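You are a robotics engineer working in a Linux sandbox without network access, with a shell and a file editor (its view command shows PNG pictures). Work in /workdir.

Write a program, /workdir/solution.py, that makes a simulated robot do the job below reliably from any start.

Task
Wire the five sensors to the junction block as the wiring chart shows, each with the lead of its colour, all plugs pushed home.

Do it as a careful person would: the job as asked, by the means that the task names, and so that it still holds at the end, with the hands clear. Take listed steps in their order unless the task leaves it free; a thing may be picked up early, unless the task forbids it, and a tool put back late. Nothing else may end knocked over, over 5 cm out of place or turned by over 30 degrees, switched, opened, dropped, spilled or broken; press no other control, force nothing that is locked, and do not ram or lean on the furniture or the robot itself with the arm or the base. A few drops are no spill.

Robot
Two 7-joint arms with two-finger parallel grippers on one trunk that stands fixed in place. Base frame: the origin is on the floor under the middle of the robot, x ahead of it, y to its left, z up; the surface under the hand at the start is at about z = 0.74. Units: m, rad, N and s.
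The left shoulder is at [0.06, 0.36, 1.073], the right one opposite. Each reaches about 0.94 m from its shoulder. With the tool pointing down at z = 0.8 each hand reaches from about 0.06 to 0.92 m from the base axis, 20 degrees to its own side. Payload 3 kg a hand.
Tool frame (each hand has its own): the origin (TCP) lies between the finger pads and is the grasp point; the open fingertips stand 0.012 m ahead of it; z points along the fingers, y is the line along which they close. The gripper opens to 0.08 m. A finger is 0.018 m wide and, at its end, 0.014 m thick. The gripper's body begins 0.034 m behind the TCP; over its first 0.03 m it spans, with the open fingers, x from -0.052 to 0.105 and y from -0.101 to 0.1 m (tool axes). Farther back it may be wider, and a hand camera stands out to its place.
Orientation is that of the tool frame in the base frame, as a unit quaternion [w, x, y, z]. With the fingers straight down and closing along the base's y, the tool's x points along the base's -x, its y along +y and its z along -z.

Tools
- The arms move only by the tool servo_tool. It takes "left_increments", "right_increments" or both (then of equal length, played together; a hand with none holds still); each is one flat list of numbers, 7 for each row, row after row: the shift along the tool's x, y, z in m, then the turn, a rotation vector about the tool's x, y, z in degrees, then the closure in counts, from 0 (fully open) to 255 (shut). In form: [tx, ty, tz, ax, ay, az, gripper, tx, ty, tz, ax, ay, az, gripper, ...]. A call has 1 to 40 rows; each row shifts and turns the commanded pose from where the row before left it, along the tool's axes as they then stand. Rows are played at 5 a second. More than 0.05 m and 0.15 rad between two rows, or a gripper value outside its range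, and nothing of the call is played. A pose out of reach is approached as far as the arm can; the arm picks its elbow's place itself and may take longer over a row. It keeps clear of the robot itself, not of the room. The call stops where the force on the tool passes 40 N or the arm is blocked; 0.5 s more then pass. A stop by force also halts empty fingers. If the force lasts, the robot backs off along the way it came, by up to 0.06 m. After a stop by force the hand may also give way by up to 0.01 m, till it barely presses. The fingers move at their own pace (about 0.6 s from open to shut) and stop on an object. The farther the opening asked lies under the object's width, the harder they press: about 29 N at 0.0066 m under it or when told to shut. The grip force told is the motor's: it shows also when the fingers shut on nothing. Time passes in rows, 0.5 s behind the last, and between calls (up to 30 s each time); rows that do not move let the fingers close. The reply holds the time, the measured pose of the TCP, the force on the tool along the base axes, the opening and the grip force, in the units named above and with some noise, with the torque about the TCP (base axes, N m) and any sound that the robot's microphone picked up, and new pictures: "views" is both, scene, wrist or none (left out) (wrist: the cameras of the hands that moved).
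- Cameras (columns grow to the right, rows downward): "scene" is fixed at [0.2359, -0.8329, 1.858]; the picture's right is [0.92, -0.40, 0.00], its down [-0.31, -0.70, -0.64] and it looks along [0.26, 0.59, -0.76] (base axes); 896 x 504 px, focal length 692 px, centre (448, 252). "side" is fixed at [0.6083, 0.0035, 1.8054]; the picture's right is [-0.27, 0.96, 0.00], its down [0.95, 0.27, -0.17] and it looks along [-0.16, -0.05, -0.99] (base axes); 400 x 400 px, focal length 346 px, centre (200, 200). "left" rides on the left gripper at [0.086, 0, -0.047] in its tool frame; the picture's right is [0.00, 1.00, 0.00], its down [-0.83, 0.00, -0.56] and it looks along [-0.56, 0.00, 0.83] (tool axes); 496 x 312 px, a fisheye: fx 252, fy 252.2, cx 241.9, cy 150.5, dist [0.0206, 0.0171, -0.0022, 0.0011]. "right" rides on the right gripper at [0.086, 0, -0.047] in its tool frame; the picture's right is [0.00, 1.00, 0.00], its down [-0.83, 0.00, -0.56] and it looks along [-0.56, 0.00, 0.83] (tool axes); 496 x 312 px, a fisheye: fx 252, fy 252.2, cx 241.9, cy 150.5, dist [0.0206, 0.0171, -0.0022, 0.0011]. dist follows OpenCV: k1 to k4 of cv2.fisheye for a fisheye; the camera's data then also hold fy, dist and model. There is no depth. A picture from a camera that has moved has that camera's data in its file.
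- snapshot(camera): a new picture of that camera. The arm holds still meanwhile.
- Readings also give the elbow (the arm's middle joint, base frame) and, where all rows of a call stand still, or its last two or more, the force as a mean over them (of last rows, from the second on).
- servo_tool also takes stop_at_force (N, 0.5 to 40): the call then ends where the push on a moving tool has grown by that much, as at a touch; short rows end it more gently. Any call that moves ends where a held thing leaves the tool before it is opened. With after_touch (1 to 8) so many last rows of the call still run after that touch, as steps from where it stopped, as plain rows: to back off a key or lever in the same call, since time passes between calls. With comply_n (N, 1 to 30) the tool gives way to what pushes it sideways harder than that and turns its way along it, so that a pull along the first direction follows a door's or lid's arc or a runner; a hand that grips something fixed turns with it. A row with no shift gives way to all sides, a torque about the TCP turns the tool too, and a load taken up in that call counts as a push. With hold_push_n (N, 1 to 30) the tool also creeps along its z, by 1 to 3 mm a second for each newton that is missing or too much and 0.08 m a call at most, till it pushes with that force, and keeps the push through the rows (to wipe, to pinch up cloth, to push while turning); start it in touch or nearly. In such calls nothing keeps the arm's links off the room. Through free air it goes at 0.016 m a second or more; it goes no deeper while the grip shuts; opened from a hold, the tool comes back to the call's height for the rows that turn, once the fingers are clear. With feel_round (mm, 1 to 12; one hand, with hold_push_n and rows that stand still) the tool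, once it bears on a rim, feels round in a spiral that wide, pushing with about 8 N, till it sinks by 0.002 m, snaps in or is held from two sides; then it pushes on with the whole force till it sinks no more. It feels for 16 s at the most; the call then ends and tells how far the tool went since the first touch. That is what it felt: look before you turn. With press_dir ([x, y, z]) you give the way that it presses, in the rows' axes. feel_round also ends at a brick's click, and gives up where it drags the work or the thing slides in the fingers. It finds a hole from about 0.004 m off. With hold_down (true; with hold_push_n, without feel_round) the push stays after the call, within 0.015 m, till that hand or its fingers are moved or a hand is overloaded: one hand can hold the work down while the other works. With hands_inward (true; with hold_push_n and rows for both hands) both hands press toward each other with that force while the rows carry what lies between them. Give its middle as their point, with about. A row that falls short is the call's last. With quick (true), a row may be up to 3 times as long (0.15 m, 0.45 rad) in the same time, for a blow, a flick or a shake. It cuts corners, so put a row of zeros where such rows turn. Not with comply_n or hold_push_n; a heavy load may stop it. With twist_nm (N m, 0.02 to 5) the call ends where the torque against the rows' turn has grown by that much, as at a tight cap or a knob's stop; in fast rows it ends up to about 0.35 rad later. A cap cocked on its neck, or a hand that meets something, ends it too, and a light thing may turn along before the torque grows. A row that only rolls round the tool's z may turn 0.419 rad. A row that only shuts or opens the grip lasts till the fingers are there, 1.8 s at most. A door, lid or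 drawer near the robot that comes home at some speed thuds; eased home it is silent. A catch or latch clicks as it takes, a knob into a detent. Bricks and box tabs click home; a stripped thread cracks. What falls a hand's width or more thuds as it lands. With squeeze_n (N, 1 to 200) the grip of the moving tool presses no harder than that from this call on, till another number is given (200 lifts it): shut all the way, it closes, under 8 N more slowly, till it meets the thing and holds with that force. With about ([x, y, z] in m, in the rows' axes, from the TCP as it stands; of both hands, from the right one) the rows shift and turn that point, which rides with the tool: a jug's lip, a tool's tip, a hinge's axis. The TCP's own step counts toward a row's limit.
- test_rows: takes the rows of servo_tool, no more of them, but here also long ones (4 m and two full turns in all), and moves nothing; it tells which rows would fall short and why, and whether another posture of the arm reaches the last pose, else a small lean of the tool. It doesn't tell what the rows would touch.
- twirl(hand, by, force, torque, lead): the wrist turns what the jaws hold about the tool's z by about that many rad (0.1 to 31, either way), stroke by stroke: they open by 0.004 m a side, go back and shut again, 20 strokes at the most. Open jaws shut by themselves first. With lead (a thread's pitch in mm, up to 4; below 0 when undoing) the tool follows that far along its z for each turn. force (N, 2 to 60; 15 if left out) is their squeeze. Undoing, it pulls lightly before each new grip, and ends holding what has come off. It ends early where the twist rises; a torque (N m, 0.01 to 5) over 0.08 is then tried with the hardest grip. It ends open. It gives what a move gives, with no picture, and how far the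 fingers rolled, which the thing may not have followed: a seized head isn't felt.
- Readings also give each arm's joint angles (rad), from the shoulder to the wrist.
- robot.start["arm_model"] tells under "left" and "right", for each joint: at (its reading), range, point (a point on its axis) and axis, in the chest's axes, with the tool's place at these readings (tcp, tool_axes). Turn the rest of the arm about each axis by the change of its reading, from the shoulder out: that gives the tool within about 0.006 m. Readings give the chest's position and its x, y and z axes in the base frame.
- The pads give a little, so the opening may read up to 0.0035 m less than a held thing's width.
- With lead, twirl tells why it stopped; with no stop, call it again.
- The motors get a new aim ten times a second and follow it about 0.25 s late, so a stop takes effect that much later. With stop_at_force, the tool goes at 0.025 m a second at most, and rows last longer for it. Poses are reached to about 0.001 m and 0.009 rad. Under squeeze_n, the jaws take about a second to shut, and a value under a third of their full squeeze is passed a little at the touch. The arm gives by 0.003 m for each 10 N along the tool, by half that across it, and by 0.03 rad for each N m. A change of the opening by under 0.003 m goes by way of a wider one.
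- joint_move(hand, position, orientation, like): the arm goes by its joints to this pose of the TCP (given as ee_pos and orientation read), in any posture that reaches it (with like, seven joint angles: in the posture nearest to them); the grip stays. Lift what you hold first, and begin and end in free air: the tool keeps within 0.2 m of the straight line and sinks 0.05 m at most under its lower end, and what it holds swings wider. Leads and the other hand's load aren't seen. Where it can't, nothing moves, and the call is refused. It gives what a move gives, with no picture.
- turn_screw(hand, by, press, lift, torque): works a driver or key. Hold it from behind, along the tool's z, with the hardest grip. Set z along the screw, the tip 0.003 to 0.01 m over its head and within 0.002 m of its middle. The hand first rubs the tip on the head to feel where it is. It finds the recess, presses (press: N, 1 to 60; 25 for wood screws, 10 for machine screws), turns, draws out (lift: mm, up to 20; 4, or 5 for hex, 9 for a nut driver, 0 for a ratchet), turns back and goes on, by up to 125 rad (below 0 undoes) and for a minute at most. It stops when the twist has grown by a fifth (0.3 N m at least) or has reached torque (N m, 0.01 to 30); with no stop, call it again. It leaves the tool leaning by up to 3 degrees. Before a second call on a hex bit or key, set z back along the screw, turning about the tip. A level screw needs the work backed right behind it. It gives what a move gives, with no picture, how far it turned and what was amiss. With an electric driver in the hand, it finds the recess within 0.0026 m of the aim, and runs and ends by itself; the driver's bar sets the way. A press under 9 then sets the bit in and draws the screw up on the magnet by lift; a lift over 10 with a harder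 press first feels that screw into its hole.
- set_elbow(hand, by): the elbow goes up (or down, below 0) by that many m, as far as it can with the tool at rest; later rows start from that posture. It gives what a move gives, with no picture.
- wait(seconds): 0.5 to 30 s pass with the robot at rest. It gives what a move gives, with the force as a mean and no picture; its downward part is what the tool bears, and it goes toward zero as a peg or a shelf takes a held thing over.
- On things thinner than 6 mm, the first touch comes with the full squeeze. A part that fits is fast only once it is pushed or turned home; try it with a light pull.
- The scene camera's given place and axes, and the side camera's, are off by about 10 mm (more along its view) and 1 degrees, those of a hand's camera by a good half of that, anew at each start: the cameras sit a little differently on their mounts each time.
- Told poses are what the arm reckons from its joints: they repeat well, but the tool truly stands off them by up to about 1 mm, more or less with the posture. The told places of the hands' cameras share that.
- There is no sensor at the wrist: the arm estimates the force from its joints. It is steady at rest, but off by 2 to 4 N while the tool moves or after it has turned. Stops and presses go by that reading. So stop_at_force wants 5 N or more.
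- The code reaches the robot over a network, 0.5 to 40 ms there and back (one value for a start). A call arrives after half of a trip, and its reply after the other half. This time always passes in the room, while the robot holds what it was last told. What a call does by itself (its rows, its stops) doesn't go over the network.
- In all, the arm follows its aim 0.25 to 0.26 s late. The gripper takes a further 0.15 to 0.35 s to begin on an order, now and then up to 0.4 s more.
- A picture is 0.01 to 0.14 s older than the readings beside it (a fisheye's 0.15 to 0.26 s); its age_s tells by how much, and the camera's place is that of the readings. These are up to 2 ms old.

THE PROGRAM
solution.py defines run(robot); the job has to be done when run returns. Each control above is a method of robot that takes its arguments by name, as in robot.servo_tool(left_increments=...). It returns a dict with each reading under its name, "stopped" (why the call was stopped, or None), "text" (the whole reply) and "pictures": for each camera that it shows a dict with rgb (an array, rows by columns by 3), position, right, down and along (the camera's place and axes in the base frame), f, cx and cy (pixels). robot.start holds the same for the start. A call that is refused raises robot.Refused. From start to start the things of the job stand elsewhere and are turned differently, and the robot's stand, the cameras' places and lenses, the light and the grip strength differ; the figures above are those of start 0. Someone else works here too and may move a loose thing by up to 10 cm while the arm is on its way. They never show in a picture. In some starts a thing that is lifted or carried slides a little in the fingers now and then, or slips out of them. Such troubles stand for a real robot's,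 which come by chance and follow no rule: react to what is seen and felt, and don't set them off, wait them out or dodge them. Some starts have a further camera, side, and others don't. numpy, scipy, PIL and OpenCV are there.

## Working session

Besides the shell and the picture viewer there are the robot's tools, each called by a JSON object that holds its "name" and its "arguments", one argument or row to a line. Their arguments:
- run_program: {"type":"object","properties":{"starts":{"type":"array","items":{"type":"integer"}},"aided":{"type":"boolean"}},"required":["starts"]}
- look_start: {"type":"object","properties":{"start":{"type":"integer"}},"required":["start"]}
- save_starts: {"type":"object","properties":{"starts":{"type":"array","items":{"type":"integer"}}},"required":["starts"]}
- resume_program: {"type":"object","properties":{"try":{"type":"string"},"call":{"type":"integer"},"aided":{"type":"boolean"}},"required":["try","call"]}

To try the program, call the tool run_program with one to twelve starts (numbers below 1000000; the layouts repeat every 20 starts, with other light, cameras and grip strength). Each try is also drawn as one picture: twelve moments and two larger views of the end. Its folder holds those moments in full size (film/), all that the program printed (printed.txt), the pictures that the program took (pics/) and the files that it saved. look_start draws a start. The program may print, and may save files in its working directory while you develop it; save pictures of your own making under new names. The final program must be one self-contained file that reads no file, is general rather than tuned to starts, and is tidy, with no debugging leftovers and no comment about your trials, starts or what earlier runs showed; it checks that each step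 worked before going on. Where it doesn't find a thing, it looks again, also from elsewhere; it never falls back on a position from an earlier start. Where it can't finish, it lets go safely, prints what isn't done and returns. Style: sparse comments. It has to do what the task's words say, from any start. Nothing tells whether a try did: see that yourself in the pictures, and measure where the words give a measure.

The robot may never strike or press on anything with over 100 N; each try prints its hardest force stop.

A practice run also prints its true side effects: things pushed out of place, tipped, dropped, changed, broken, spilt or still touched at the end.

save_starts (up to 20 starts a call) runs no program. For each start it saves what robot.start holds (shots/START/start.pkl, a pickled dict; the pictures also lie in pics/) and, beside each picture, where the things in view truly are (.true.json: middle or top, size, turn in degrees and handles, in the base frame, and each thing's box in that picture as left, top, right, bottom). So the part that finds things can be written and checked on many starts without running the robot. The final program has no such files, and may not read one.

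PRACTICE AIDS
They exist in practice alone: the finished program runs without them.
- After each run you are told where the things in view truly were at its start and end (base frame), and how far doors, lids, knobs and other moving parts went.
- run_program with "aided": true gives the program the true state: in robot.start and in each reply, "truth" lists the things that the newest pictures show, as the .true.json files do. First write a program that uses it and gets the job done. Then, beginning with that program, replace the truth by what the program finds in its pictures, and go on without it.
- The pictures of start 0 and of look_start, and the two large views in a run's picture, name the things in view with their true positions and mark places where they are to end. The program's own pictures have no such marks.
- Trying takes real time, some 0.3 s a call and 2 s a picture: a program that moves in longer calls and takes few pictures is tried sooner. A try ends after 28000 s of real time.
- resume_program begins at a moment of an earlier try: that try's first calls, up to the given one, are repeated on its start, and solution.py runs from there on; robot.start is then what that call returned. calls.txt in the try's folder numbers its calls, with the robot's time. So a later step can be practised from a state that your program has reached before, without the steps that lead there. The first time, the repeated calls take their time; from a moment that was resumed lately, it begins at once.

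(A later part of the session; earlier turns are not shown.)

```bash
cd /workdir/dev && cat parts/p4.py parts/p5.py parts/p6.py
```

```text
# ---------------------------------------------------------------- arms

OPEN, LOOSE = 0.08, 0.026
SWING_ROWS = 6


class Drive:
    """Plays the rows of one arm or both, and keeps the newest readings."""

    def __init__(self, robot):
        self.robot, self.reading = robot, dict(robot.start)
        self.popped = False

    def heard(self, sound):
        return sound in self.reading['text']

    def play(self, rows, **options):
        """Returns why the rows were stopped, if they were."""
        for first in range(0, max(map(len, rows.values())), 40):
            increments = {f'{arm.hand}_increments': np.ravel(its[first:first + 40]).tolist()
                          for arm, its in rows.items()}
            self.reading.update(self.robot.servo_tool(**increments, **options))
            self.popped |= self.heard('pop')
            if self.reading['stopped'] or 'out of reach' in self.reading['text']:
                for arm in rows:
                    arm.aim = None
                return self.reading['stopped'] or 'an arm fell short'
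        return None

    def move(self, ways, speed=0.2, rest=0, calm=False, **options):
        """Take arms through equally many poses each. A calm move doesn't set a hanging lead swinging."""
        paths = {arm: way_through([arm.commanded(), *poses], 40) for arm, poses in ways.items()}
        steps = np.array([arm.rows(path) for arm, path in paths.items()])
        shares = np.maximum(length(steps[..., :3]) / (0.2 * speed), length(steps[..., 3:6]) / 8).max(0)
        marks = np.r_[0, np.cumsum(shares + 1e-7)]
        beat = next(pace(n) for n in itertools.count(1) if pace(n).sum() >= marks[-1])
        beat = np.r_[0, np.convolve(beat, np.ones(SWING_ROWS if calm else 1)), [0] * rest]
        ticks = np.cumsum(beat) / beat.sum() * marks[-1]
        rows = {}
        for arm, path in paths.items():
            rows[arm] = arm.rows(np.stack([np.interp(ticks, marks, column) for column in path.T], 1))
            arm.aim = path[-1]
        return self.play(rows, **options)


def pace(count):
    """Relative lengths of so many rows, short at both ends."""
    rows = np.arange(count) + 0.5
    return np.minimum(np.minimum(rows, count - rows) / 2.0, 1.0)


class Arm:
    def __init__(self, drive, hand):
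        robot = drive.robot
        self.robot, self.drive, self.hand, self.reading = robot, drive, hand, drive.reading
        self.side = 1 if hand == 'left' else -1
        model = robot.start['arm_model'][hand]
        chest, turn = np.array(robot.start['chest position']), np.array(robot.start['chest axes'])
        self.zero, self.limits = np.array(model['at']), np.array(model['range']).T
        self.pivots = np.array(model['point'] + [model['tcp']]) @ turn + chest
        self.hinges = unit(np.array(model['axis']) @ turn)
        self.tool = (np.array(model['tool_axes']) @ turn).T
        self.mount = np.zeros(9)
        self.closure = 0
        self.aim = None
        self.hold = None
        self.rest = np.array([0.55, 0.68 * self.side, 1.05, 180, 0, 0])

    def read(self, name):
        return np.array(self.reading[f'{self.hand}_{name}'], float)

    @property
    def gap(self):
        return float(self.read('finger_gap'))

    @property
    def has_plug(self):
        return 0.0105 < self.gap < 0.0145

    @property
    def pose(self):
        position = self.read('ee_pos') + self.mount[6:]
        angles = angles_of(Rotation.from_quat(np.roll(self.read('orientation'), -1)).as_matrix())
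        wound = 180 + bearing(position - self.pivots[0]) + self.side * np.degrees(self.read('joint angles')[6])
        return np.r_[position, wound + wrap(angles[0] - wound), angles[1:]]

    def unwound(self, poses):
        """The same poses, with headings counted so that they lie in the wrist's range."""
        poses = np.array(poses, float)
        middle = 180 + bearing(poses[..., :3] - self.pivots[0]) + self.side * np.degrees(self.limits[:, 6].mean())
        poses[..., 3] = middle + wrap(poses[..., 3] - middle)
        return poses

    def chain(self, joints):
        """Points on the joints' axes (the TCP last), those axes, and the tool's axes."""
        turn = np.broadcast_to(np.eye(3), (len(joints), 3, 3))
        points, hinges = [np.tile(self.pivots[0], (len(joints), 1))], []
        for i in range(7):
            hinges.append(turn @ self.hinges[i])
            turn = turn @ spin(self.hinges[i], joints[:, i] - self.zero[i])
            points.append(points[-1] + turn @ (self.pivots[i + 1] - self.pivots[i]))
        return np.stack(points, 1), np.stack(hinges, 1), turn @ self.tool

    def postures(self, poses):
        """Elbow-up joint angles for poses, and their room to the limits (below 0: out of reach)."""
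        poses = np.atleast_2d(poses)
        goal = axes_of(poses)
        reach = poses[:, :3] - 0.2 * goal[:, :, 2] - self.pivots[0]
        joints = np.tile([0, 0.3, 0, 2.0, 0, 0.9, 0.0], (len(poses), 1))
        joints[:, 0] = -self.side * np.radians(bearing(reach))
        joints[:, 6] = self.side * np.radians(poses[:, 3] - 180 - bearing(reach))
        low, high = self.limits
        for turn in range(45):
            joints = np.clip(joints, low, high)
            points, hinges, axes = self.chain(joints)
            error = np.c_[poses[:, :3] - points[:, 7],
                          0.3 * Rotation.from_matrix(goal @ axes.transpose(0, 2, 1)).as_rotvec()]
            slopes = np.concatenate([np.cross(hinges, points[:, 7:] - points[:, :7]), 0.3 * hinges], 2)
            ease = 0.5 * (np.maximum(low + 0.4 - joints, 0) - np.maximum(joints - high + 0.4, 0))
            ease[:, 2] -= 0.03 * joints[:, 2]
            ease *= turn < 38
            rest = error - np.einsum('nij,ni->nj', slopes, ease)
            pull = np.linalg.solve(slopes.transpose(0, 2, 1) @ slopes + 3e-4 * np.eye(6), rest[..., None])
            change = (slopes @ pull)[..., 0] + ease
            joints = joints + change / np.maximum(1, np.abs(change).max(1, keepdims=True) / 0.3)
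        room = np.c_[joints - low, high - joints, joints[:, 3] - 0.65,
                     np.maximum(joints[:, 5] + 0.1, 0.1)].min(1)
        return joints, np.where(length(error) < 0.002, room, -1.0)

    def rows(self, poses):
        poses = np.asarray(poses)
        axes = axes_of(poses)
        shifts = np.einsum('nji,nj->ni', axes[:-1], np.diff(poses[:, :3], axis=0))
        turns = Rotation.from_matrix(axes[:-1].transpose(0, 2, 1) @ axes[1:]).as_rotvec(degrees=True)
        return np.c_[shifts, turns, np.full(len(shifts), self.closure)]

    def commanded(self):
        return self.pose if self.aim is None else self.aim

    def move(self, *poses, **options):
        return self.drive.move({self: poses}, **options)

    def stay(self, rows, **options):
        return self.drive.play({self: [[0] * 6 + [self.closure]] * rows}, **options)

    def straighten(self, tolerance):
        """Bring the elbow back to its usual place; only where there is free air all round."""
        wanted = self.postures(self.pose)[0][0]
        if np.abs(wanted - self.read('joint angles')).max() > tolerance:
            self.swing(self.pose)

    def swing(self, pose):
        turn = np.roll(Rotation.from_matrix(axes_of(pose)).as_quat(), 1)
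        self.aim = None
        with contextlib.suppress(self.robot.Refused):
            self.reading.update(self.robot.joint_move(
                hand=self.hand, position=(pose[:3] - self.mount[6:]).tolist(), orientation=turn.tolist(),
                like=self.postures(pose)[0][0].tolist()))

    def jaws(self, gap, rows=0):
        """Set the opening, at once or, with no rows to wait, along with the next move."""
        self.closure = round(255 * (1 - gap / OPEN))
        self.stay(rows)

    def look(self):
        picture = self.robot.snapshot(camera=self.hand)['pictures'][self.hand]
        return View(picture, self.hand, self.read('ee_pos'), self.gap, self.mount)


def viewpoint(target, distance, angles):
    """Poses whose hand camera has the target a little above the middle of its picture."""
    sight = CAMERA_AXES @ [0, -0.08, 1.0]
    return pose_with(CAMERA_AT + np.multiply.outer(distance, sight), target, angles)


# ---------------------------------------------------------------- room

class Solid:
    def __init__(self, origin, axes, boxes):
        self.origin, self.axes, self.boxes = origin, axes, boxes

    def distance(self, points):
        return box_distance((points - self.origin) @ self.axes, self.boxes)

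    def edges(self, step):
        """Points along the edges of the boxes' tops."""
        lines = []
        for low, high in self.boxes:
            ring = [[low[0], low[1], high[2]], [high[0], low[1], high[2]], high, [low[0], high[1], high[2]]]
            lines += [line(ring[i - 1], ring[i], step) for i in range(4)]
        return np.concatenate(lines) @ self.axes.T + self.origin


def line(start, end, step):
    return np.linspace(start, end, int(length(np.subtract(end, start)[:3]) / step) + 2)


def distance_to(poses, boxes, points):
    """For each pose, how near these boxes of the tool come to the points."""
    poses = np.atleast_2d(poses)
    span = length(corners(boxes)).max() + 0.06
    points = points[cKDTree(poses[:, :3]).query(points)[0] < span] if len(points) else points
    if not len(points):
        return np.full(len(poses), 0.06)
    parts = np.array_split(poses, len(poses) * len(points) // 100000 + 1)
    return np.concatenate([box_distance((points - p[:, None, :3]) @ axes_of(p), boxes).min(1, initial=0.06)
                           for p in parts])


def placed(boxes, poses):
    """The corners of the tool's boxes at each pose."""
    return corners(boxes) @ axes_of(poses).transpose(0, 2, 1) + poses[:, None, :3]


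class Room:
    """What stands on the bench, for keeping the arms clear of it."""

    def __init__(self, block, rail, chart):
        def stand(fixture, boxes):
            return Solid(fixture.at([0, 0]), spin(UP, np.radians(fixture.place[2])), boxes)
        self.floor, self.heading = block.floor, block.place[2]
        sensors = [box((-0.022, 0.012), (y - 0.014, y + 0.014), (-0.1, 0)) for _, y in rail.layout]
        self.fixtures = [
            stand(block, [box((-0.050, 0.044), (-0.103, 0.103), (-0.1, 0)),
                          box((-0.019, 0.013), (-0.120, 0.120), (-0.1, -0.025))]),
            stand(rail, sensors + [box((-0.021, 0.011), (-0.152, 0.152), (-0.1, -0.028)),
                                   box((0.0, 0.028), (-0.150, 0.150), (-0.1, -0.050))])]
        card = np.stack([toward(chart.place[2] - 90), toward(chart.place[2], -chart.SLOPE),
                         toward(chart.place[2], -chart.SLOPE - 90)], 1)
        width, height = chart.SIZE
        self.card = Solid(chart.at([0, 0])[0], card, [box((-width / 2, width / 2), (0, height), (-0.2, 0))])
        self.solids = self.fixtures + [self.card, stand(rail, [box((0.33, 1), (-1, 1), (-1, 1))])]
        self.edges = np.concatenate([s.edges(0.005) for s in self.fixtures] + [self.card.edges(0.012)])

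    def distance(self, points):
        return np.min([solid.distance(points) for solid in self.solids], 0)

    def vacant(self, points, margin):
        return (self.distance(points) > margin) & (self.card.distance(points) > 0.015)

    def card_clearance(self, poses, boxes):
        points = placed(boxes, poses)
        return np.minimum(self.card.distance(points).min(1), distance_to(poses, boxes, self.card.edges(0.012)))

    def clearance(self, poses, boxes, bench=True):
        poses = np.atleast_2d(poses)
        points = placed(boxes, poses)
        nearest = np.minimum(self.distance(points).min(1), distance_to(poses, boxes, self.edges))
        return np.minimum(nearest, points[..., 2].min(1) - self.floor) if bench else nearest

    def ease(self, arm, poses):
        """Room to the joints' limits; below 0 out of reach, or where the wrist would touch something."""
        joints, room = arm.postures(poses)
        points, hinges, _ = arm.chain(joints)
        elbow, wrist, sideways = points[:, 3], points[:, 5], 0.055 * hinges[:, 5]
        links = np.stack([wrist + sideways, wrist - sideways, 0.7 * wrist + 0.3 * elbow, elbow], 1)
        free = np.minimum(self.distance(links), links[..., 2] - self.floor).min(1) - 0.06
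        return np.minimum(room, 15 * free)


# ---------------------------------------------------------------- plans

PORT, SENSOR = 0, 1
GRIP_TILT, CATCH_PITCH = 44.0, -48.0
DETOUR, HOPELESS = 4.0, 40.0


def shortfall(value, wanted):
    return np.maximum(1 - value / wanted, 0)


def well_held():
    """A plug as it should lie between the pads, in tool axes."""
    axis = toward(0, -GRIP_TILT)
    return Plug(0.008 * axis + 0.007 * np.cross(axis, [0, 1, 0]), axis)


def drawn_back(pose, back=0.08, up=0.05):
    return shifted(pose, up * UP - back * axes_of(pose)[:, 2])


def lowest(angles, boxes):
    return (axes_of(angles)[..., 2, :] @ corners(boxes).T).min(-1)


class Lead:
    def __init__(self, colour, name, port, sensor):
        self.colour, self.name = colour, name
        self.sockets = (port, sensor)
        self.seated = [False, False]
        self.plugs, self.cable = [], np.zeros((0, 3))
        self.tries, self.tried = 0, []

    def taken(self):
        return list(itertools.compress(self.sockets, self.seated))

    def headroom(self, points):
        """About how far points are from anywhere that the cable may arch to once it is wired."""
        return (sum(length(points - socket - 0.06 * UP) for socket in self.sockets) + 0.045 - CABLE_LENGTH) / 2

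    def seen_in(self, views, room):
        """Its loose plugs, and the points of its cable, as far as these views show them."""
        plugs = [plug for plug in find_plugs(views, self.colour, room) if plug.score > 0.44 and all(
            length(plug.centre - socket - SEAT * UP) > 0.012 for socket in self.taken())] if not all(self.seated) else []
        plugs = [plug for plug in plugs if plug.score > 0.7 * plugs[0].score][:self.seated.count(False)]
        return plugs, find_cable(views, self.colour, room)


class Hold:
    """A hand has a plug, or the cable `slack` from it. It is `ready` if the plug can go into a socket so."""

    def __init__(self, ready=True, slack=0.0):
        self.ready, self.slack = ready, slack
        self.turns = self.uses = 0


class Grasp:
    """A way to take a plug or a piece of cable off the bench."""

    def __init__(self, arm, pose, gap, cost, piece, hold):
        self.arm, self.pose, self.gap, self.cost = arm, arm.unwound(pose), gap, cost
        self.piece, self.hold = piece, hold


class Clutter:
    """What lies and stands round the thing to be picked up."""

    def __init__(self, room, plugs, cables, attached):
        self.room, self.cables = room, cables
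        self.attached = attached[attached[:, 2] > room.floor + 0.015]
        self.plugs = np.reshape([plug.at([-0.016, -0.008, 0.002, 0.012]) for plug in plugs], (-1, 3))

    def poses(self, places, headings, pitches):
        poses = np.c_[places, headings, pitches, 0 * pitches]
        poses[:, 2] = np.maximum(poses[:, 2] + 0.003, self.room.floor + 0.0008 - lowest(poses, finger_boxes(0)))
        return poses

    def cost(self, poses, gap, own):
        """The cost of going down to these poses and closing on nothing but the points `own`."""
        fingers = finger_boxes(gap)
        jaws = fingers + [box((-0.009, 0.009), (-gap / 2, gap / 2), (-0.008, 0.012))]
        cables = self.cables[cKDTree(own).query(self.cables)[0] > 0.0001]
        return (15 * shortfall(self.room.clearance(poses, HAND), 0.006) ** 2
                + 15 * shortfall(self.room.clearance(poses, fingers, bench=False) + 0.001, 0.002) ** 2
                + 6 * shortfall(distance_to(poses, HAND + jaws, self.plugs) - RADIUS, 0.003)
                + 2 * shortfall(distance_to(poses, HAND, self.attached), 0.005)
                + 4 * shortfall(np.maximum(distance_to(poses, jaws, cables), 0) - CABLE_RADIUS, 0.003) ** 2)


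def plug_grasps(clutter, plug, own, arms):
    """For each arm, its best grasps of a plug; the camera is always on the side of the tip."""
    dip = -0.8 * np.degrees(np.arcsin(plug.axis[2]))
    pitches = np.clip([GRIP_TILT - dip, 20, 0, -20, -35], -45, GRIP_TILT)
    alongs = (-0.007, -0.011, -0.003, 0.001, 0.006)
    pitch, skew, along = grid(pitches, (0, -15, 15, -30, 30), alongs).T
    poses = clutter.poses(plug.at(along), bearing(plug.axis) + skew, pitch)
    ready = (np.abs(pitch + dip - GRIP_TILT) < 4) & (np.abs(skew) < 20) & (along < 0)
    merit = np.where(ready, 300 * np.abs(along + 0.007), DETOUR + 100 * np.abs(along + 0.003) + np.abs(pitch) / 30)
    grasps = []
    for gap, penalty in ((0.03, np.abs(skew) / 10), (0.021, 0.7 + np.abs(skew))):
        hindrance = (clutter.cost(poses, gap, own) + penalty) * (1 + ready)
        for arm in arms:
            ease = clutter.room.ease(arm, arm.unwound(poses[::len(alongs)])).repeat(len(alongs))
            cost = hindrance + 12 * shortfall(ease, 0.2) ** 2 + merit
            grasps += [Grasp(arm, poses[i], gap, cost[i], plug, Hold(ready[i])) for i in np.argsort(cost)[:20]]
    return grasps


def cable_grasps(clutter, lead, arms):
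    """Grasps of the cable near a loose plug or, with none in sight, far from the end that is known."""
    if not len(lead.cable):
        return []
    ends = [plug.at(TAIL) for plug in lead.plugs] + [socket + 0.05 * UP for socket in lead.taken()]
    points, end, reach = trace(lead.cable, ends)
    penalty = np.where(end < len(lead.plugs), reach, 1) if lead.plugs else reach.max(initial=0) - reach
    slack = penalty + 0.06 * (not lead.plugs)
    grasps = []
    for i in np.flatnonzero((penalty < 0.16) & (reach > (0.012 if lead.plugs else 0.09))):
        near = lead.cable[length(lead.cable - points[i]) < 0.011]
        piece = Plug(near.mean(0), np.linalg.svd(near - near.mean(0))[2][0])
        about = length(points - points[i]) < 0.025
        piece.axis *= -1 if (points[about] - points[i]) @ piece.axis @ (slack[about] - slack[i]) > 0 else 1
        own = lead.cable[cKDTree(piece.at(np.linspace(-0.016, 0.016, 9))).query(lead.cable)[0] < 0.008]
        skew, pitch = grid((0, -20, 20), (0, 25, -25)).T
        poses = clutter.poses(piece.at(0 * skew) + 0.002 * UP, bearing(piece.axis) + skew, pitch)
        hindrance = (clutter.cost(poses, 0.018, own) + 60 * penalty[i] + 8 * piece.axis[2] ** 2
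                     + np.abs(pitch) / 30 + np.abs(skew) / 10)
        grasps += [Grasp(arm, pose, 0.018, DETOUR + 1 + cost, piece, Hold(False, slack[i] - TAIL))
                   for arm in arms for pose, cost in zip(poses, hindrance)]
    for arm in arms if grasps else ():
        its = [grasp for grasp in grasps if grasp.arm is arm]
        for grasp, ease in zip(its, clutter.room.ease(arm, np.array([grasp.pose for grasp in its]))):
            grasp.cost += 12 * shortfall(ease, 0.2) ** 2
    return grasps


def catching_pose(room, arm, plug):
    """The pose in which to take a hanging plug, and its cost.

    The back of the hand must stay clear of the cable, so a slanting plug is taken from the side.
    """
    held, turns = well_held(), np.arange(-10, 116, 5.0)
    headings = 180 - turns * arm.side
    slant = np.degrees(np.arcsin(toward(headings) @ plug.axis))
    pitches = CATCH_PITCH + np.minimum(slant + 6, 0)
    rolls = np.degrees(np.arctan2(toward(headings + 90) @ plug.axis, -plug.axis[2]))
    poses = arm.unwound(pose_with(held.centre, plug.centre + 0.002 * toward(headings), np.c_[headings, pitches, rolls]))
    cost = (np.maximum(slant / 5 + 0.4, 0) ** 2 + ((pitches - CATCH_PITCH) / 10) ** 2 + ((turns - 70) / 60) ** 2
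            + 4 * shortfall(room.ease(arm, poses), 0.25) ** 2)
    return poses[np.argmin(cost)], cost.min()


class Insertion:
    """The headings with which an arm can stand a held plug in a socket, and what each costs."""
    TURNS = np.arange(-110, 111, 5.0)

    def __init__(self, room, arm, held, socket, end):
        pitch = np.degrees(np.arctan2(held.axis[2], held.axis[0])) - 90
        angles = grid(self.TURNS + room.heading + 180, [pitch], [0])
        self.poses = arm.unwound(pose_with(held.centre, socket + SEAT * UP, angles))
        # At a sensor the hand leans to its own side, away from the other hand and from the cables.
        self.base = (10 * shortfall(room.ease(arm, self.poses), 0.3) ** 2
                     + 20 * shortfall(room.clearance(self.poses, HAND), 0.012) ** 2
                     + 20 * shortfall(room.card_clearance(self.poses, HAND), 0.025) ** 2
                     + 30 * shortfall(room.clearance(self.poses, finger_boxes(0.014)), 0.001)
                     + ((self.TURNS + (10, 65)[end] * arm.side) / (50, 30)[end]) ** 2)

    def crowding(self, socket):
        """The cost that a plug in another socket adds to each heading."""
        boxes = HAND + finger_boxes(LOOSE)
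        plug = distance_to(self.poses, boxes, socket + np.outer([0.015, 0.03, 0.035], UP)) - RADIUS
        cable = [distance_to(self.poses, boxes, socket[None] + height * UP) for height in (0.05, 0.065, 0.08)]
        return 20 * shortfall(plug, 0.005) ** 2 + np.array([1.5, 0.7, 0.3]) @ shortfall(np.array(cable), 0.015)


# ---------------------------------------------------------------- the job
```

```bash
cd /workdir/dev && cat parts/p1.py parts/p3.py
```

```text
"""Wire five sensors to a junction block as the wiring chart shows.

A plug is taken off the bench with the hand tilted over its cable, so that a quarter
turn about the jaws' line stands it upright over its socket.
"""
import contextlib
import itertools
import time

import cv2
import numpy as np
from scipy.optimize import least_squares, linear_sum_assignment
from scipy.sparse.csgraph import dijkstra
from scipy.spatial import cKDTree
from scipy.spatial.transform import Rotation

UP = np.array([0.0, 0.0, 1.0])
BENCH_Z = 0.74

# The hand camera in tool axes: its place, and its right, down and along as columns.
CAMERA_AT = np.array([0.086, 0.0, -0.047])
CAMERA_AXES = np.array([[0, 1, 0], [-0.827, 0, -0.5622], [-0.5622, 0, 0.827]]).T


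class Setback(Exception):
    """A step didn't work; the scene has to be looked at anew."""


# ---------------------------------------------------------------- geometry

def unit(v):
    v = np.asarray(v, float)
    return v / (np.linalg.norm(v, axis=-1, keepdims=True) + 1e-12)


def length(v):
    return np.linalg.norm(v, axis=-1)


def wrap(degrees):
    return (degrees + 180.0) % 360.0 - 180.0


def bearing(v):
    return np.degrees(np.arctan2(v[..., 1], v[..., 0]))


def toward(heading, dip=0.0):
    h, d = np.broadcast_arrays(np.radians(heading), np.radians(dip))
    return np.stack([np.cos(h) * np.cos(d), np.sin(h) * np.cos(d), -np.sin(d)], -1)


def grid(*ranges):
    return np.stack(np.meshgrid(*ranges, indexing='ij'), -1).reshape(-1, len(ranges)).astype(float)


def spin(axis, angle):
    """Rotation matrices about one axis for any array of angles (rad)."""
    k = np.cross(np.eye(3), axis)
    angle = np.asarray(angle)[..., None, None]
    return np.eye(3) + np.sin(angle) * k + (1 - np.cos(angle)) * (k @ k)


def axes_of(pose):
    """Tool axes of poses [x, y, z, heading, pitch, roll].

    The heading is where the camera side faces; a positive pitch raises that side.
    """
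    h, p, r = np.moveaxis(np.radians(np.asarray(pose, float)[..., -3:]), -1, 0)
    return spin(UP, h) @ spin([1, 0, 0], r) @ spin([0, -1, 0], p) @ np.diag([1.0, -1.0, -1.0])


def angles_of(axes):
    turn = Rotation.from_matrix(axes @ np.diag([1.0, -1.0, -1.0]))
    return turn.as_euler('ZXY', degrees=True)[..., [0, 2, 1]] * [1, -1, 1]


def pose_with(tool_point, place, angles):
    """Poses with these angles that bring a point of the tool to a place."""
    angles = np.asarray(angles, float)
    position = place - (axes_of(angles) @ np.asarray(tool_point)[..., None])[..., 0]
    return np.concatenate([position, np.broadcast_to(angles, position.shape)], -1)


def shifted(pose, by):
    return pose + np.r_[by, 0, 0, 0]


def way_through(poses, count):
    """So many poses on each leg of a way; the wrist keeps to a straight line while the hand turns."""
    def counted(rows, sign):
        lean = (rows[:, 4] + 1j * rows[:, 5]) * np.exp(sign * 1j * np.radians(rows[:, 3]))
        return np.c_[rows[:, :4], lean.real, lean.imag]
    stops = counted(np.array(poses, float), 1)
    legs = [np.linspace(a, b, count, endpoint=False) for a, b in zip(stops, stops[1:])]
    return counted(np.concatenate(legs + [stops[-1:]]), -1)


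def climb(score, start, steps, rounds=5):
    """Pattern search for the maximum of a score that takes many points at once."""
    steps = np.array(steps, float)
    moves = grid(*[(0, -1, 1)] * len(steps))
    moves = moves[np.abs(moves).sum(1) <= 2]
    at = np.array(start, float)
    for _ in range(rounds):
        for _ in range(12):
            values = score(at + moves * steps)
            best = np.argmax(values)
            at = at + moves[best] * steps
            if best == 0:
                break
        steps /= 2
    return at, values[best]


def box(x, y, z):
    return np.array([sorted(x), sorted(y), sorted(z)], float).T


def corners(boxes):
    return np.concatenate([grid(*b.T) for b in boxes])


def finger_boxes(gap):
    g = gap / 2
    shapes = [(0.009, 0.0, 0.0145, -0.008, 0.012), (0.010, 0.004, 0.021, -0.018, -0.008),
              (0.011, 0.004, 0.027, -0.036, -0.018)]
    return [box((-w, w), (side * (g + a), side * (g + b)), (back, front))
            for w, a, b, back, front in shapes for side in (-1, 1)]


PALM = box((-0.020, 0.020), (-0.102, 0.102), (-0.110, -0.034))
HAND = [PALM,
        box((-0.030, 0.030), (-0.070, 0.070), (-0.110, -0.060)),
        box((-0.052, -0.020), (-0.019, 0.019), (-0.084, -0.044)),
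        box((0.020, 0.080), (-0.006, 0.006), (-0.092, -0.066)),
        box((0.080, 0.096), (-0.013, 0.013), (-0.080, -0.050)),
        box((0.074, 0.107), (-0.013, 0.013), (-0.074, -0.061)),
        box((-0.045, 0.045), (-0.075, 0.075), (-0.160, -0.105)),
        box((-0.045, 0.045), (-0.045, 0.045), (-0.290, -0.160))]


def box_distance(points, boxes):
    """Signed distance of points from the nearest of some boxes."""
    nearest = np.full(points.shape[:-1], np.inf)
    x, y, z = (np.ascontiguousarray(points[..., i]) for i in range(3))
    for low, high in boxes:
        a, b, c = (np.maximum(lo - v, v - hi) for v, lo, hi in zip((x, y, z), low, high))
        outside = np.sqrt(np.maximum(a, 0) ** 2 + np.maximum(b, 0) ** 2 + np.maximum(c, 0) ** 2)
        nearest = np.minimum(nearest, outside + np.minimum(np.maximum(np.maximum(a, b), c), 0))
    return nearest


# ---------------------------------------------------------------- pictures

class View:
    """A picture of a hand camera. A mount holds the camera's shift and turn, then the arm's offset."""

    def __init__(self, picture, hand, told_position, gap, mount):
        self.hand = hand
        self.rgb = np.asarray(picture['rgb'], np.float32)
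        self.grey = self.rgb.mean(2)
        self.focal = np.array([picture['f'], picture.get('fy', picture['f'])])
        self.centre = np.array([picture['cx'], picture['cy']])
        self.dist = np.array(picture['dist'], float)
        self.told_axes = Rotation.from_matrix(
            np.stack([picture[k] for k in ('right', 'down', 'along')], 1)).as_matrix()
        tool_axes = self.told_axes @ CAMERA_AXES.T
        self.told_position = told_position + tool_axes @ CAMERA_AT
        self.remount(mount)
        self.clear = np.ones(self.grey.shape, np.float32)
        self.hide(finger_boxes(gap), told_position + mount[6:], tool_axes, 5)
        self.layers = {}

    def remount(self, mount):
        self.position = self.told_position + self.told_axes @ mount[:3] + mount[6:]
        self.axes = self.told_axes @ Rotation.from_rotvec(mount[3:6]).as_matrix()

    def refer_to(self, pose):
        """From now on, points are given in the axes of a tool that had this pose."""
        self.position, self.axes = (self.position - pose[:3]) @ axes_of(pose), axes_of(pose).T @ self.axes

    def hide(self, boxes, position, axes, border):
        for b in boxes:
            hull = cv2.convexHull(np.round(self.project(corners([b]) @ axes.T + position)).astype(np.int32))
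            cv2.fillConvexPoly(self.clear, hull, 0)
            cv2.polylines(self.clear, [hull], True, 0, border)

    def _stretch(self, angle):
        a, k = angle * angle, self.dist
        return 1 + a * (k[0] + a * (k[1] + a * (k[2] + a * k[3])))

    def project(self, points):
        local = (points - self.position) @ self.axes
        off = np.hypot(local[..., 0], local[..., 1]) + 1e-12
        angle = np.arctan2(off, local[..., 2])
        return self.centre + self.focal * local[..., :2] * (angle * self._stretch(angle) / off)[..., None]

    def rays(self, pixels):
        flat = (np.asarray(pixels, float) - self.centre) / self.focal
        angle = radius = length(flat)
        for _ in range(6):
            angle = radius / self._stretch(angle)
        local = np.concatenate([unit(flat) * np.sin(angle)[..., None], np.cos(angle)[..., None]], -1)
        return local @ self.axes.T

    def sample(self, image, points):
        """An image's values at points of the room; zero outside the picture."""
        pixels = np.clip(self.project(points), -9, 9999).reshape(-1, 2).astype(np.float32)
        count = len(pixels)
        pixels = np.resize(pixels, (count // 1024 + 1, 1024, 2))
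        values = cv2.remap(image, pixels, None, cv2.INTER_LINEAR)
        return values.reshape(-1, *image.shape[2:])[:count].reshape(points.shape[:-1] + image.shape[2:])

    def patch(self, image, middle, across, down, half, step):
        """A flat rectangle of the room as an upright picture."""
        u, v = (np.arange(-round(h / step), round(h / step) + 1) * step for h in half)
        return self.sample(image, middle + u[None, :, None] * across + v[:, None, None] * down)


# ---------------------------------------------------------------- leads

# A plug along its axis, from its middle: cone, coloured body, metal collar and pin.
TAIL, SHOULDER, COLLAR, SEAT, TIP = -0.025, -0.015, 0.0072, 0.016, 0.025
RADIUS, COLLAR_RADIUS, PIN_RADIUS, CABLE_RADIUS = 0.007, 0.0063, 0.0025, 0.002
CABLE_LENGTH = 0.355


def mirrored(rows):
    rows = np.array(rows, float)
    return np.r_[rows, rows * [1, -1, 1, 1, -1, 1]]


# Outline points: along, aside, toward the camera, the same as seen from the front, and the outward normal.
PAINTED = mirrored([(s, RADIUS, 0, 0, 1, 0) for s in np.linspace(-0.013, 0.005, 7)]
                   + [(s, np.interp(s, (TAIL, SHOULDER), (0.0026, 0.0052)), 0, 0, 1, 0)
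                      for s in (-0.024, -0.021, -0.018)]
                   + [(COLLAR, RADIUS * np.sin(a), RADIUS * np.cos(a), 0, 0, 1) for a in (0.15, 0.5, 0.85)]
                   + [(SHOULDER, 0.0062, 0, 0.0032, 0, -1)] * 2)
METAL = mirrored([(s, COLLAR_RADIUS, 0, 0, 1, 0) for s in (0.0105, 0.0125, 0.0145)]
                 + [(s, PIN_RADIUS, 0, 0, 1, 0) for s in (0.020, 0.022, 0.024)]
                 + [(SEAT, 0.0047, 0, -0.0045, 0, 1), (TIP, 0.001, 0, -0.002, 0, 1)] * 2)
OUTLINE = np.r_[PAINTED, METAL]
# Along the axis: the colour goes on behind the plug, but not before it.
ENDS = np.array([-0.032, -0.027, -0.022, 0.017, 0.023, 0.029])


def chroma(rgb):
    return rgb @ np.float32([[0.707, 0.408], [-0.707, 0.408], [0, -0.816]]) / (rgb.mean(-1, keepdims=True) + 0.03)


def paint(view, inks):
    """Give a view one layer for each ink: how much of a pixel it fills, the shade, and what isn't hidden."""
    bench = grid(np.arange(0.42, 0.8, 0.02), np.arange(-0.56, 0.57, 0.02), [BENCH_Z])
    bench = view.sample(view.rgb, bench)[view.sample(view.clear, bench) > 0.9]
    rgb = view.rgb / np.median(bench if len(bench) > 20 else view.rgb.reshape(-1, 3), 0)
    shade = -np.log(rgb.mean(2) + 0.05)
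    tint = chroma(cv2.GaussianBlur(rgb, (0, 0), 0.6))
    view.layers = []
    for ink in chroma(inks):
        if length(ink) < 0.25:
            fill = np.clip(shade, 0, 1.2) * np.clip((0.36 - length(tint)) / 0.14, 0, 1)
        else:
            along, across = tint @ ink / (ink @ ink), tint @ [-ink[1], ink[0]] / (ink @ ink)
            fill = np.clip(along / 0.8, 0, 1) * np.clip((0.3 * along + 0.06 - np.abs(across)) / 0.1, 0, 1)
        view.layers.append(np.dstack([fill, shade]).astype(np.float32))
    return view


def outline_score(views, colour, centres, axes, spread, hidden=0.15):
    """How well plugs with these middles and axes fit the views' edges, with `spread` m of slack.

    The share `hidden` of the outline may be out of sight at no loss.
    """
    total = seen = sense = 0
    for view in views:
        layer, sight = view.layers[colour], centres - view.position
        step = np.maximum(length(sight) * 1.7 / view.focal[0], spread)[:, None, None]
        sight = unit(sight)
        aside = unit(np.cross(axes, sight))
        near = np.cross(axes, aside)
        facing = -np.sign(np.sum(axes * sight, -1, keepdims=True))
        frame = np.stack([axes, aside, near, near * facing], 1)
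        rim = centres[:, None] + OUTLINE[:, :4] @ frame
        out = step * (OUTLINE[:, 4:] @ np.stack([aside, np.cross(sight, aside)], 1))
        fill, shade = np.moveaxis(view.sample(layer, rim - out) - view.sample(layer, rim + out), -1, 0)
        edge = np.where(np.arange(len(OUTLINE)) < len(PAINTED), fill, 0.5 * np.tanh(np.abs(shade) / 0.5))
        clear = view.sample(view.clear, rim + out)
        total, seen = total + (edge * clear).sum(1), seen + clear.sum(1)
        sense = sense - view.sample(layer, centres[:, None] + ENDS[:, None] * axes[:, None])[..., 0] @ np.sign(ENDS)
    return total / np.maximum(seen, (1 - hidden) * len(views) * len(OUTLINE)) + 0.03 * sense / len(views)


def cable_score(view, colour, centres, axes):
    """How well short pieces of cable with these middles and axes fit a view."""
    middle = centres[:, None] + np.linspace(-0.008, 0.008, 5)[:, None] * axes[:, None]
    aside = unit(np.cross(axes, centres - view.position))[:, None]
    fills = [view.sample(view.layers[colour], middle + offset * aside)[..., 0].mean(1)
             for offset in (-0.001, 0.001, -0.004, 0.004)]
    return np.array([0.8, 0.8, -0.4, -0.4]) @ fills


def narrow(view, colour):
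    """The parts of a layer that are no wider than two plugs."""
    size = int(0.032 * view.focal[0] / (view.position[2] - BENCH_Z - 0.03)) | 1
    return cv2.morphologyEx(view.layers[colour][..., 0], cv2.MORPH_TOPHAT, np.ones((size, size))) * view.clear


def over_bench(view, pixels, heights):
    """Points on the rays of those pixels that look down at the bench."""
    rays = view.rays(pixels)
    rays = rays[rays[:, 2] < -0.45]
    return view.position + rays[:, None] * ((heights - view.position[2]) / rays[:, 2:])[..., None]


class Plug:
    def __init__(self, centre, axis, score=1.0):
        self.centre, self.axis, self.score = centre, axis, score

    def at(self, along):
        return self.centre + np.multiply.outer(along, self.axis)


def fit_plug(views, colour, start, floor, spreads=(0.002, 0.0)):
    """Refine [x, y, z, heading, dip] of a loose plug."""
    for spread in spreads:
        def score(x):
            axes = toward(x[:, 3], x[:, 4])
            lowest = x[:, 2] - 0.014 * np.abs(axes[:, 2]) - RADIUS * length(axes[:, :2]) - floor
            unlikely = 40 * np.maximum(-0.0007 - lowest, 0) + 0.1 * np.minimum(np.abs(axes[:, 2]), 0.15) + lowest
            return outline_score(views, colour, x[:, :3], axes, spread) - unlikely
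        size = max(spread, 0.0006)
        start, value = climb(score, start, np.array([1, 1, 1, 3000, 3000]) * size, 3)
    return Plug(start[:3], toward(*start[3:]), value)


def find_plugs(views, colour, room):
    """Loose plugs of a colour, the clearest first."""
    spots = []
    for view in views:
        size = RADIUS * view.focal[0] / (view.position[2] - BENCH_Z)
        blobs = cv2.GaussianBlur(narrow(view, colour), (0, 0), 0.7 * size)
        peaks = (blobs >= cv2.dilate(blobs, np.ones((int(2 * size) | 1,) * 2))) & (blobs > 0.25)
        pixels = np.argwhere(peaks)[np.argsort(-blobs[peaks])[:40], ::-1]
        spots.append((blobs, over_bench(view, pixels, room.floor + np.arange(RADIUS, 0.1, 0.003))))
    points = np.concatenate([s[1] for s in spots])
    fill = np.sort([view.sample(blobs, points) for view, (blobs, _) in zip(views, spots)], 0)
    fill = (fill[-2] + fill.mean(0)) / 2 * room.vacant(points, 0.003) - 0.5 * (points[..., 2] - room.floor)
    points, fill = points[np.arange(len(points)), fill.argmax(1)], fill.max(1, initial=0)
    headings, alongs = np.arange(0, 360, 10), (-0.004, 0, 0.003, 0.006)
    ways = np.r_[grid(headings, (-20, 0, 20, 45), alongs, [0]), grid(headings, [0], alongs, (-RADIUS, RADIUS))]
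    axes = toward(ways[:, 0], ways[:, 1])
    offsets = ways[:, 2:3] * axes + ways[:, 3:] * toward(ways[:, 0] + 90)
    plugs, tried = [], []
    for point in points[np.argsort(-fill)[:np.sum(fill > 0.2)]]:
        if len(tried) == 8 or any(length(point - other) < 0.008 for other in tried):
            continue
        tried.append(point)
        starts = np.c_[point + offsets, ways[:, :2]]
        rough = outline_score(views, colour, starts[:, :3], axes, 0.0025)
        best = np.argmax(rough)
        unlike = (axes @ axes[best] < 0) | (length(offsets - offsets[best]) > 0.012)
        plugs += [fit_plug(views, colour, starts[np.argmax(values)], room.floor)
                  for values in (rough, rough * unlike) if values.max() > 0.2]
    plugs = [plug for plug in plugs if room.vacant(plug.at([SHOULDER, COLLAR]), 0.004).all()]
    plugs.sort(key=lambda plug: -plug.score)
    return [plug for i, plug in enumerate(plugs)
            if all(length(plug.at(-0.003) - other.at(-0.003)) > 0.012 for other in plugs[:i])]


def find_cable(views, colour, room):
    """Points of a lead that all views agree on."""
    found = []
    images = [narrow(view, colour) for view in views]
    for view, image in zip(views, images):
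        smooth = cv2.GaussianBlur(image, (0, 0), 1.2)
        ridge = (smooth > 0.35) & (smooth >= np.minimum(*(cv2.dilate(smooth, np.ones(k)) for k in ((1, 3), (3, 1)))))
        points = over_bench(view, np.argwhere(ridge)[:, ::-1], room.floor + np.arange(CABLE_RADIUS, 0.15, 0.003))
        clear = np.array([v.sample(v.clear, points) > 0.9 for v in views])
        fill = np.where(clear, [v.sample(i, points) for v, i in zip(views, images)], 0.5).min(0) * (clear.sum(0) > 1)
        fill = np.minimum(fill, 0.7) - 1.5 * (points[..., 2] - room.floor)
        found.append(points[np.arange(len(points)), fill.argmax(1)][fill.max(1) > 0.33])
    points = np.concatenate(found)
    points = points[room.vacant(points, 0.001)]
    points = points[np.unique(np.round(points / 0.002), axis=0, return_index=True)[1]]
    return points[cKDTree(points).query_ball_point(points, 0.007, return_length=True) > 4]


def trace(cable, ends):
    """Points about a centimetre apart on a cable, the end that each is nearest to along it, and how far."""
    nodes = list(ends)
    for point in cable:
        if not nodes or length(np.subtract(nodes, point)).min() > 0.008:
            nodes.append(point)
    nodes = np.array(nodes)
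    steps = length(nodes[:, None] - nodes)
    weights = np.where(steps < 0.05, steps * np.maximum(steps / 0.018, 1) ** 4, 0)
    cost, before, end = dijkstra(weights, indices=range(len(ends) or 1), min_only=True, return_predecessors=True)
    reach = np.zeros(len(nodes))
    for node in np.argsort(cost):
        reach[node] = reach[before[node]] + steps[node, before[node]] if before[node] >= 0 else 0
    return nodes[reach > 0], end[reach > 0], reach[reach > 0]


def fit_standing(views, colour, socket):
    """How clearly a plug of this colour stands in a socket, and how far above home."""
    rises = np.arange(-0.002, 0.012, 0.0005)
    centres = socket + np.outer(SEAT + rises, UP)
    scores = np.array([outline_score([view], colour, centres, 0 * centres - UP, 0.0015) for view in views])
    scores = scores[np.argsort(-scores.max(1))[:3]].mean(0)
    return scores.max(), rises[scores.argmax()]


def hanging_in(view, colour, near):
    """What in one view looks most like a plug at the end of a cable that hangs near a point."""
    aside = unit(np.cross(UP, near - view.position))
    frame = np.array([aside, UP, unit(near - view.position)])

    def posed(x):
        return near + x[..., :3] @ frame, unit(x[..., 3:] @ [aside, np.cross(UP, aside)] - UP)

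    def score(x, spread=0.0):
        centres, axes = posed(x)
        beyond = centres[:, None] + grid((0.03, 0.036, 0.042), (-0.003, 0.003)) @ np.stack([axes, 0 * axes + aside], 1)
        return (outline_score([view], colour, centres, axes, spread) - 0.1 * length(x[:, 3:]) ** 2
                - 0.25 * view.sample(view.layers[colour], beyond)[..., 0].mean(1))

    starts = grid(np.arange(-0.1, 0.1, 0.004), np.arange(-0.12, 0.15, 0.004), [0], np.arange(-3, 4) * 0.27, [0])
    rough, plugs = score(starts, 0.0025), []
    for _ in range(4):
        start = starts[np.argmax(rough)]
        rough[length((starts - start)[:, :2]) < 0.015] = -1
        best, value = climb(score, start, (0.001, 0.001, 0.008, 0.1, 0.2), 3)
        plugs.append(Plug(*posed(best), value))
    return plugs


def find_dangling(views, colour, near):
    """A plug that hangs near a point, at the middle of its swing; and how wide that swing is."""
    eyes = np.array([view.position for view in views])
    fits = []
    for plugs in itertools.product(*(hanging_in(view, colour, near) for view in views)):
        rays, axes = unit([plug.centre for plug in plugs] - eyes), np.array([plug.axis for plug in plugs])
        across = np.eye(3) - rays[:, :, None] * rays[:, None]
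        centre = np.linalg.solve(across.sum(0), np.einsum('nij,nj->i', across, eyes))
        misses = length(np.cross(centre - eyes, rays))
        normals = unit(np.cross(rays, axes))
        axis = unit(np.linalg.solve(normals.T @ normals + 0.05 * np.eye(3), axes.mean(0)))
        value = np.mean([plug.score for plug in plugs] - (misses / 0.06) ** 2) - length((centre - near) / 0.25) ** 4
        fits.append((Plug(centre, axis, value), misses.max()))
    return max(fits, key=lambda fit: fit[0].score)


def fit_held(views, colour):
    """The plug between the pads, from views that refer to the tool's axes."""
    def in_tool(x):
        axis = np.stack([np.cos(np.radians(x[..., 2])), 0 * x[..., 2], np.sin(np.radians(x[..., 2]))], -1)
        return x[..., :1] * axis + x[..., 1:2] * np.cross(axis, [0, 1, 0]), axis

    def score(x, spread=0.0):
        return outline_score(views, colour, *in_tool(x), spread, hidden=0.4)

    starts = grid(np.arange(-0.02, 0.031, 0.0025), np.arange(-0.012, 0.019, 0.002), np.arange(-40, 140, 6))
    rough = np.argsort(-score(starts, 0.002))[:8]
    best, value = max((climb(score, starts[i], (0.001, 0.001, 3), 4) for i in rough), key=lambda fit: fit[1])
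    return Plug(*in_tool(best), value)
```

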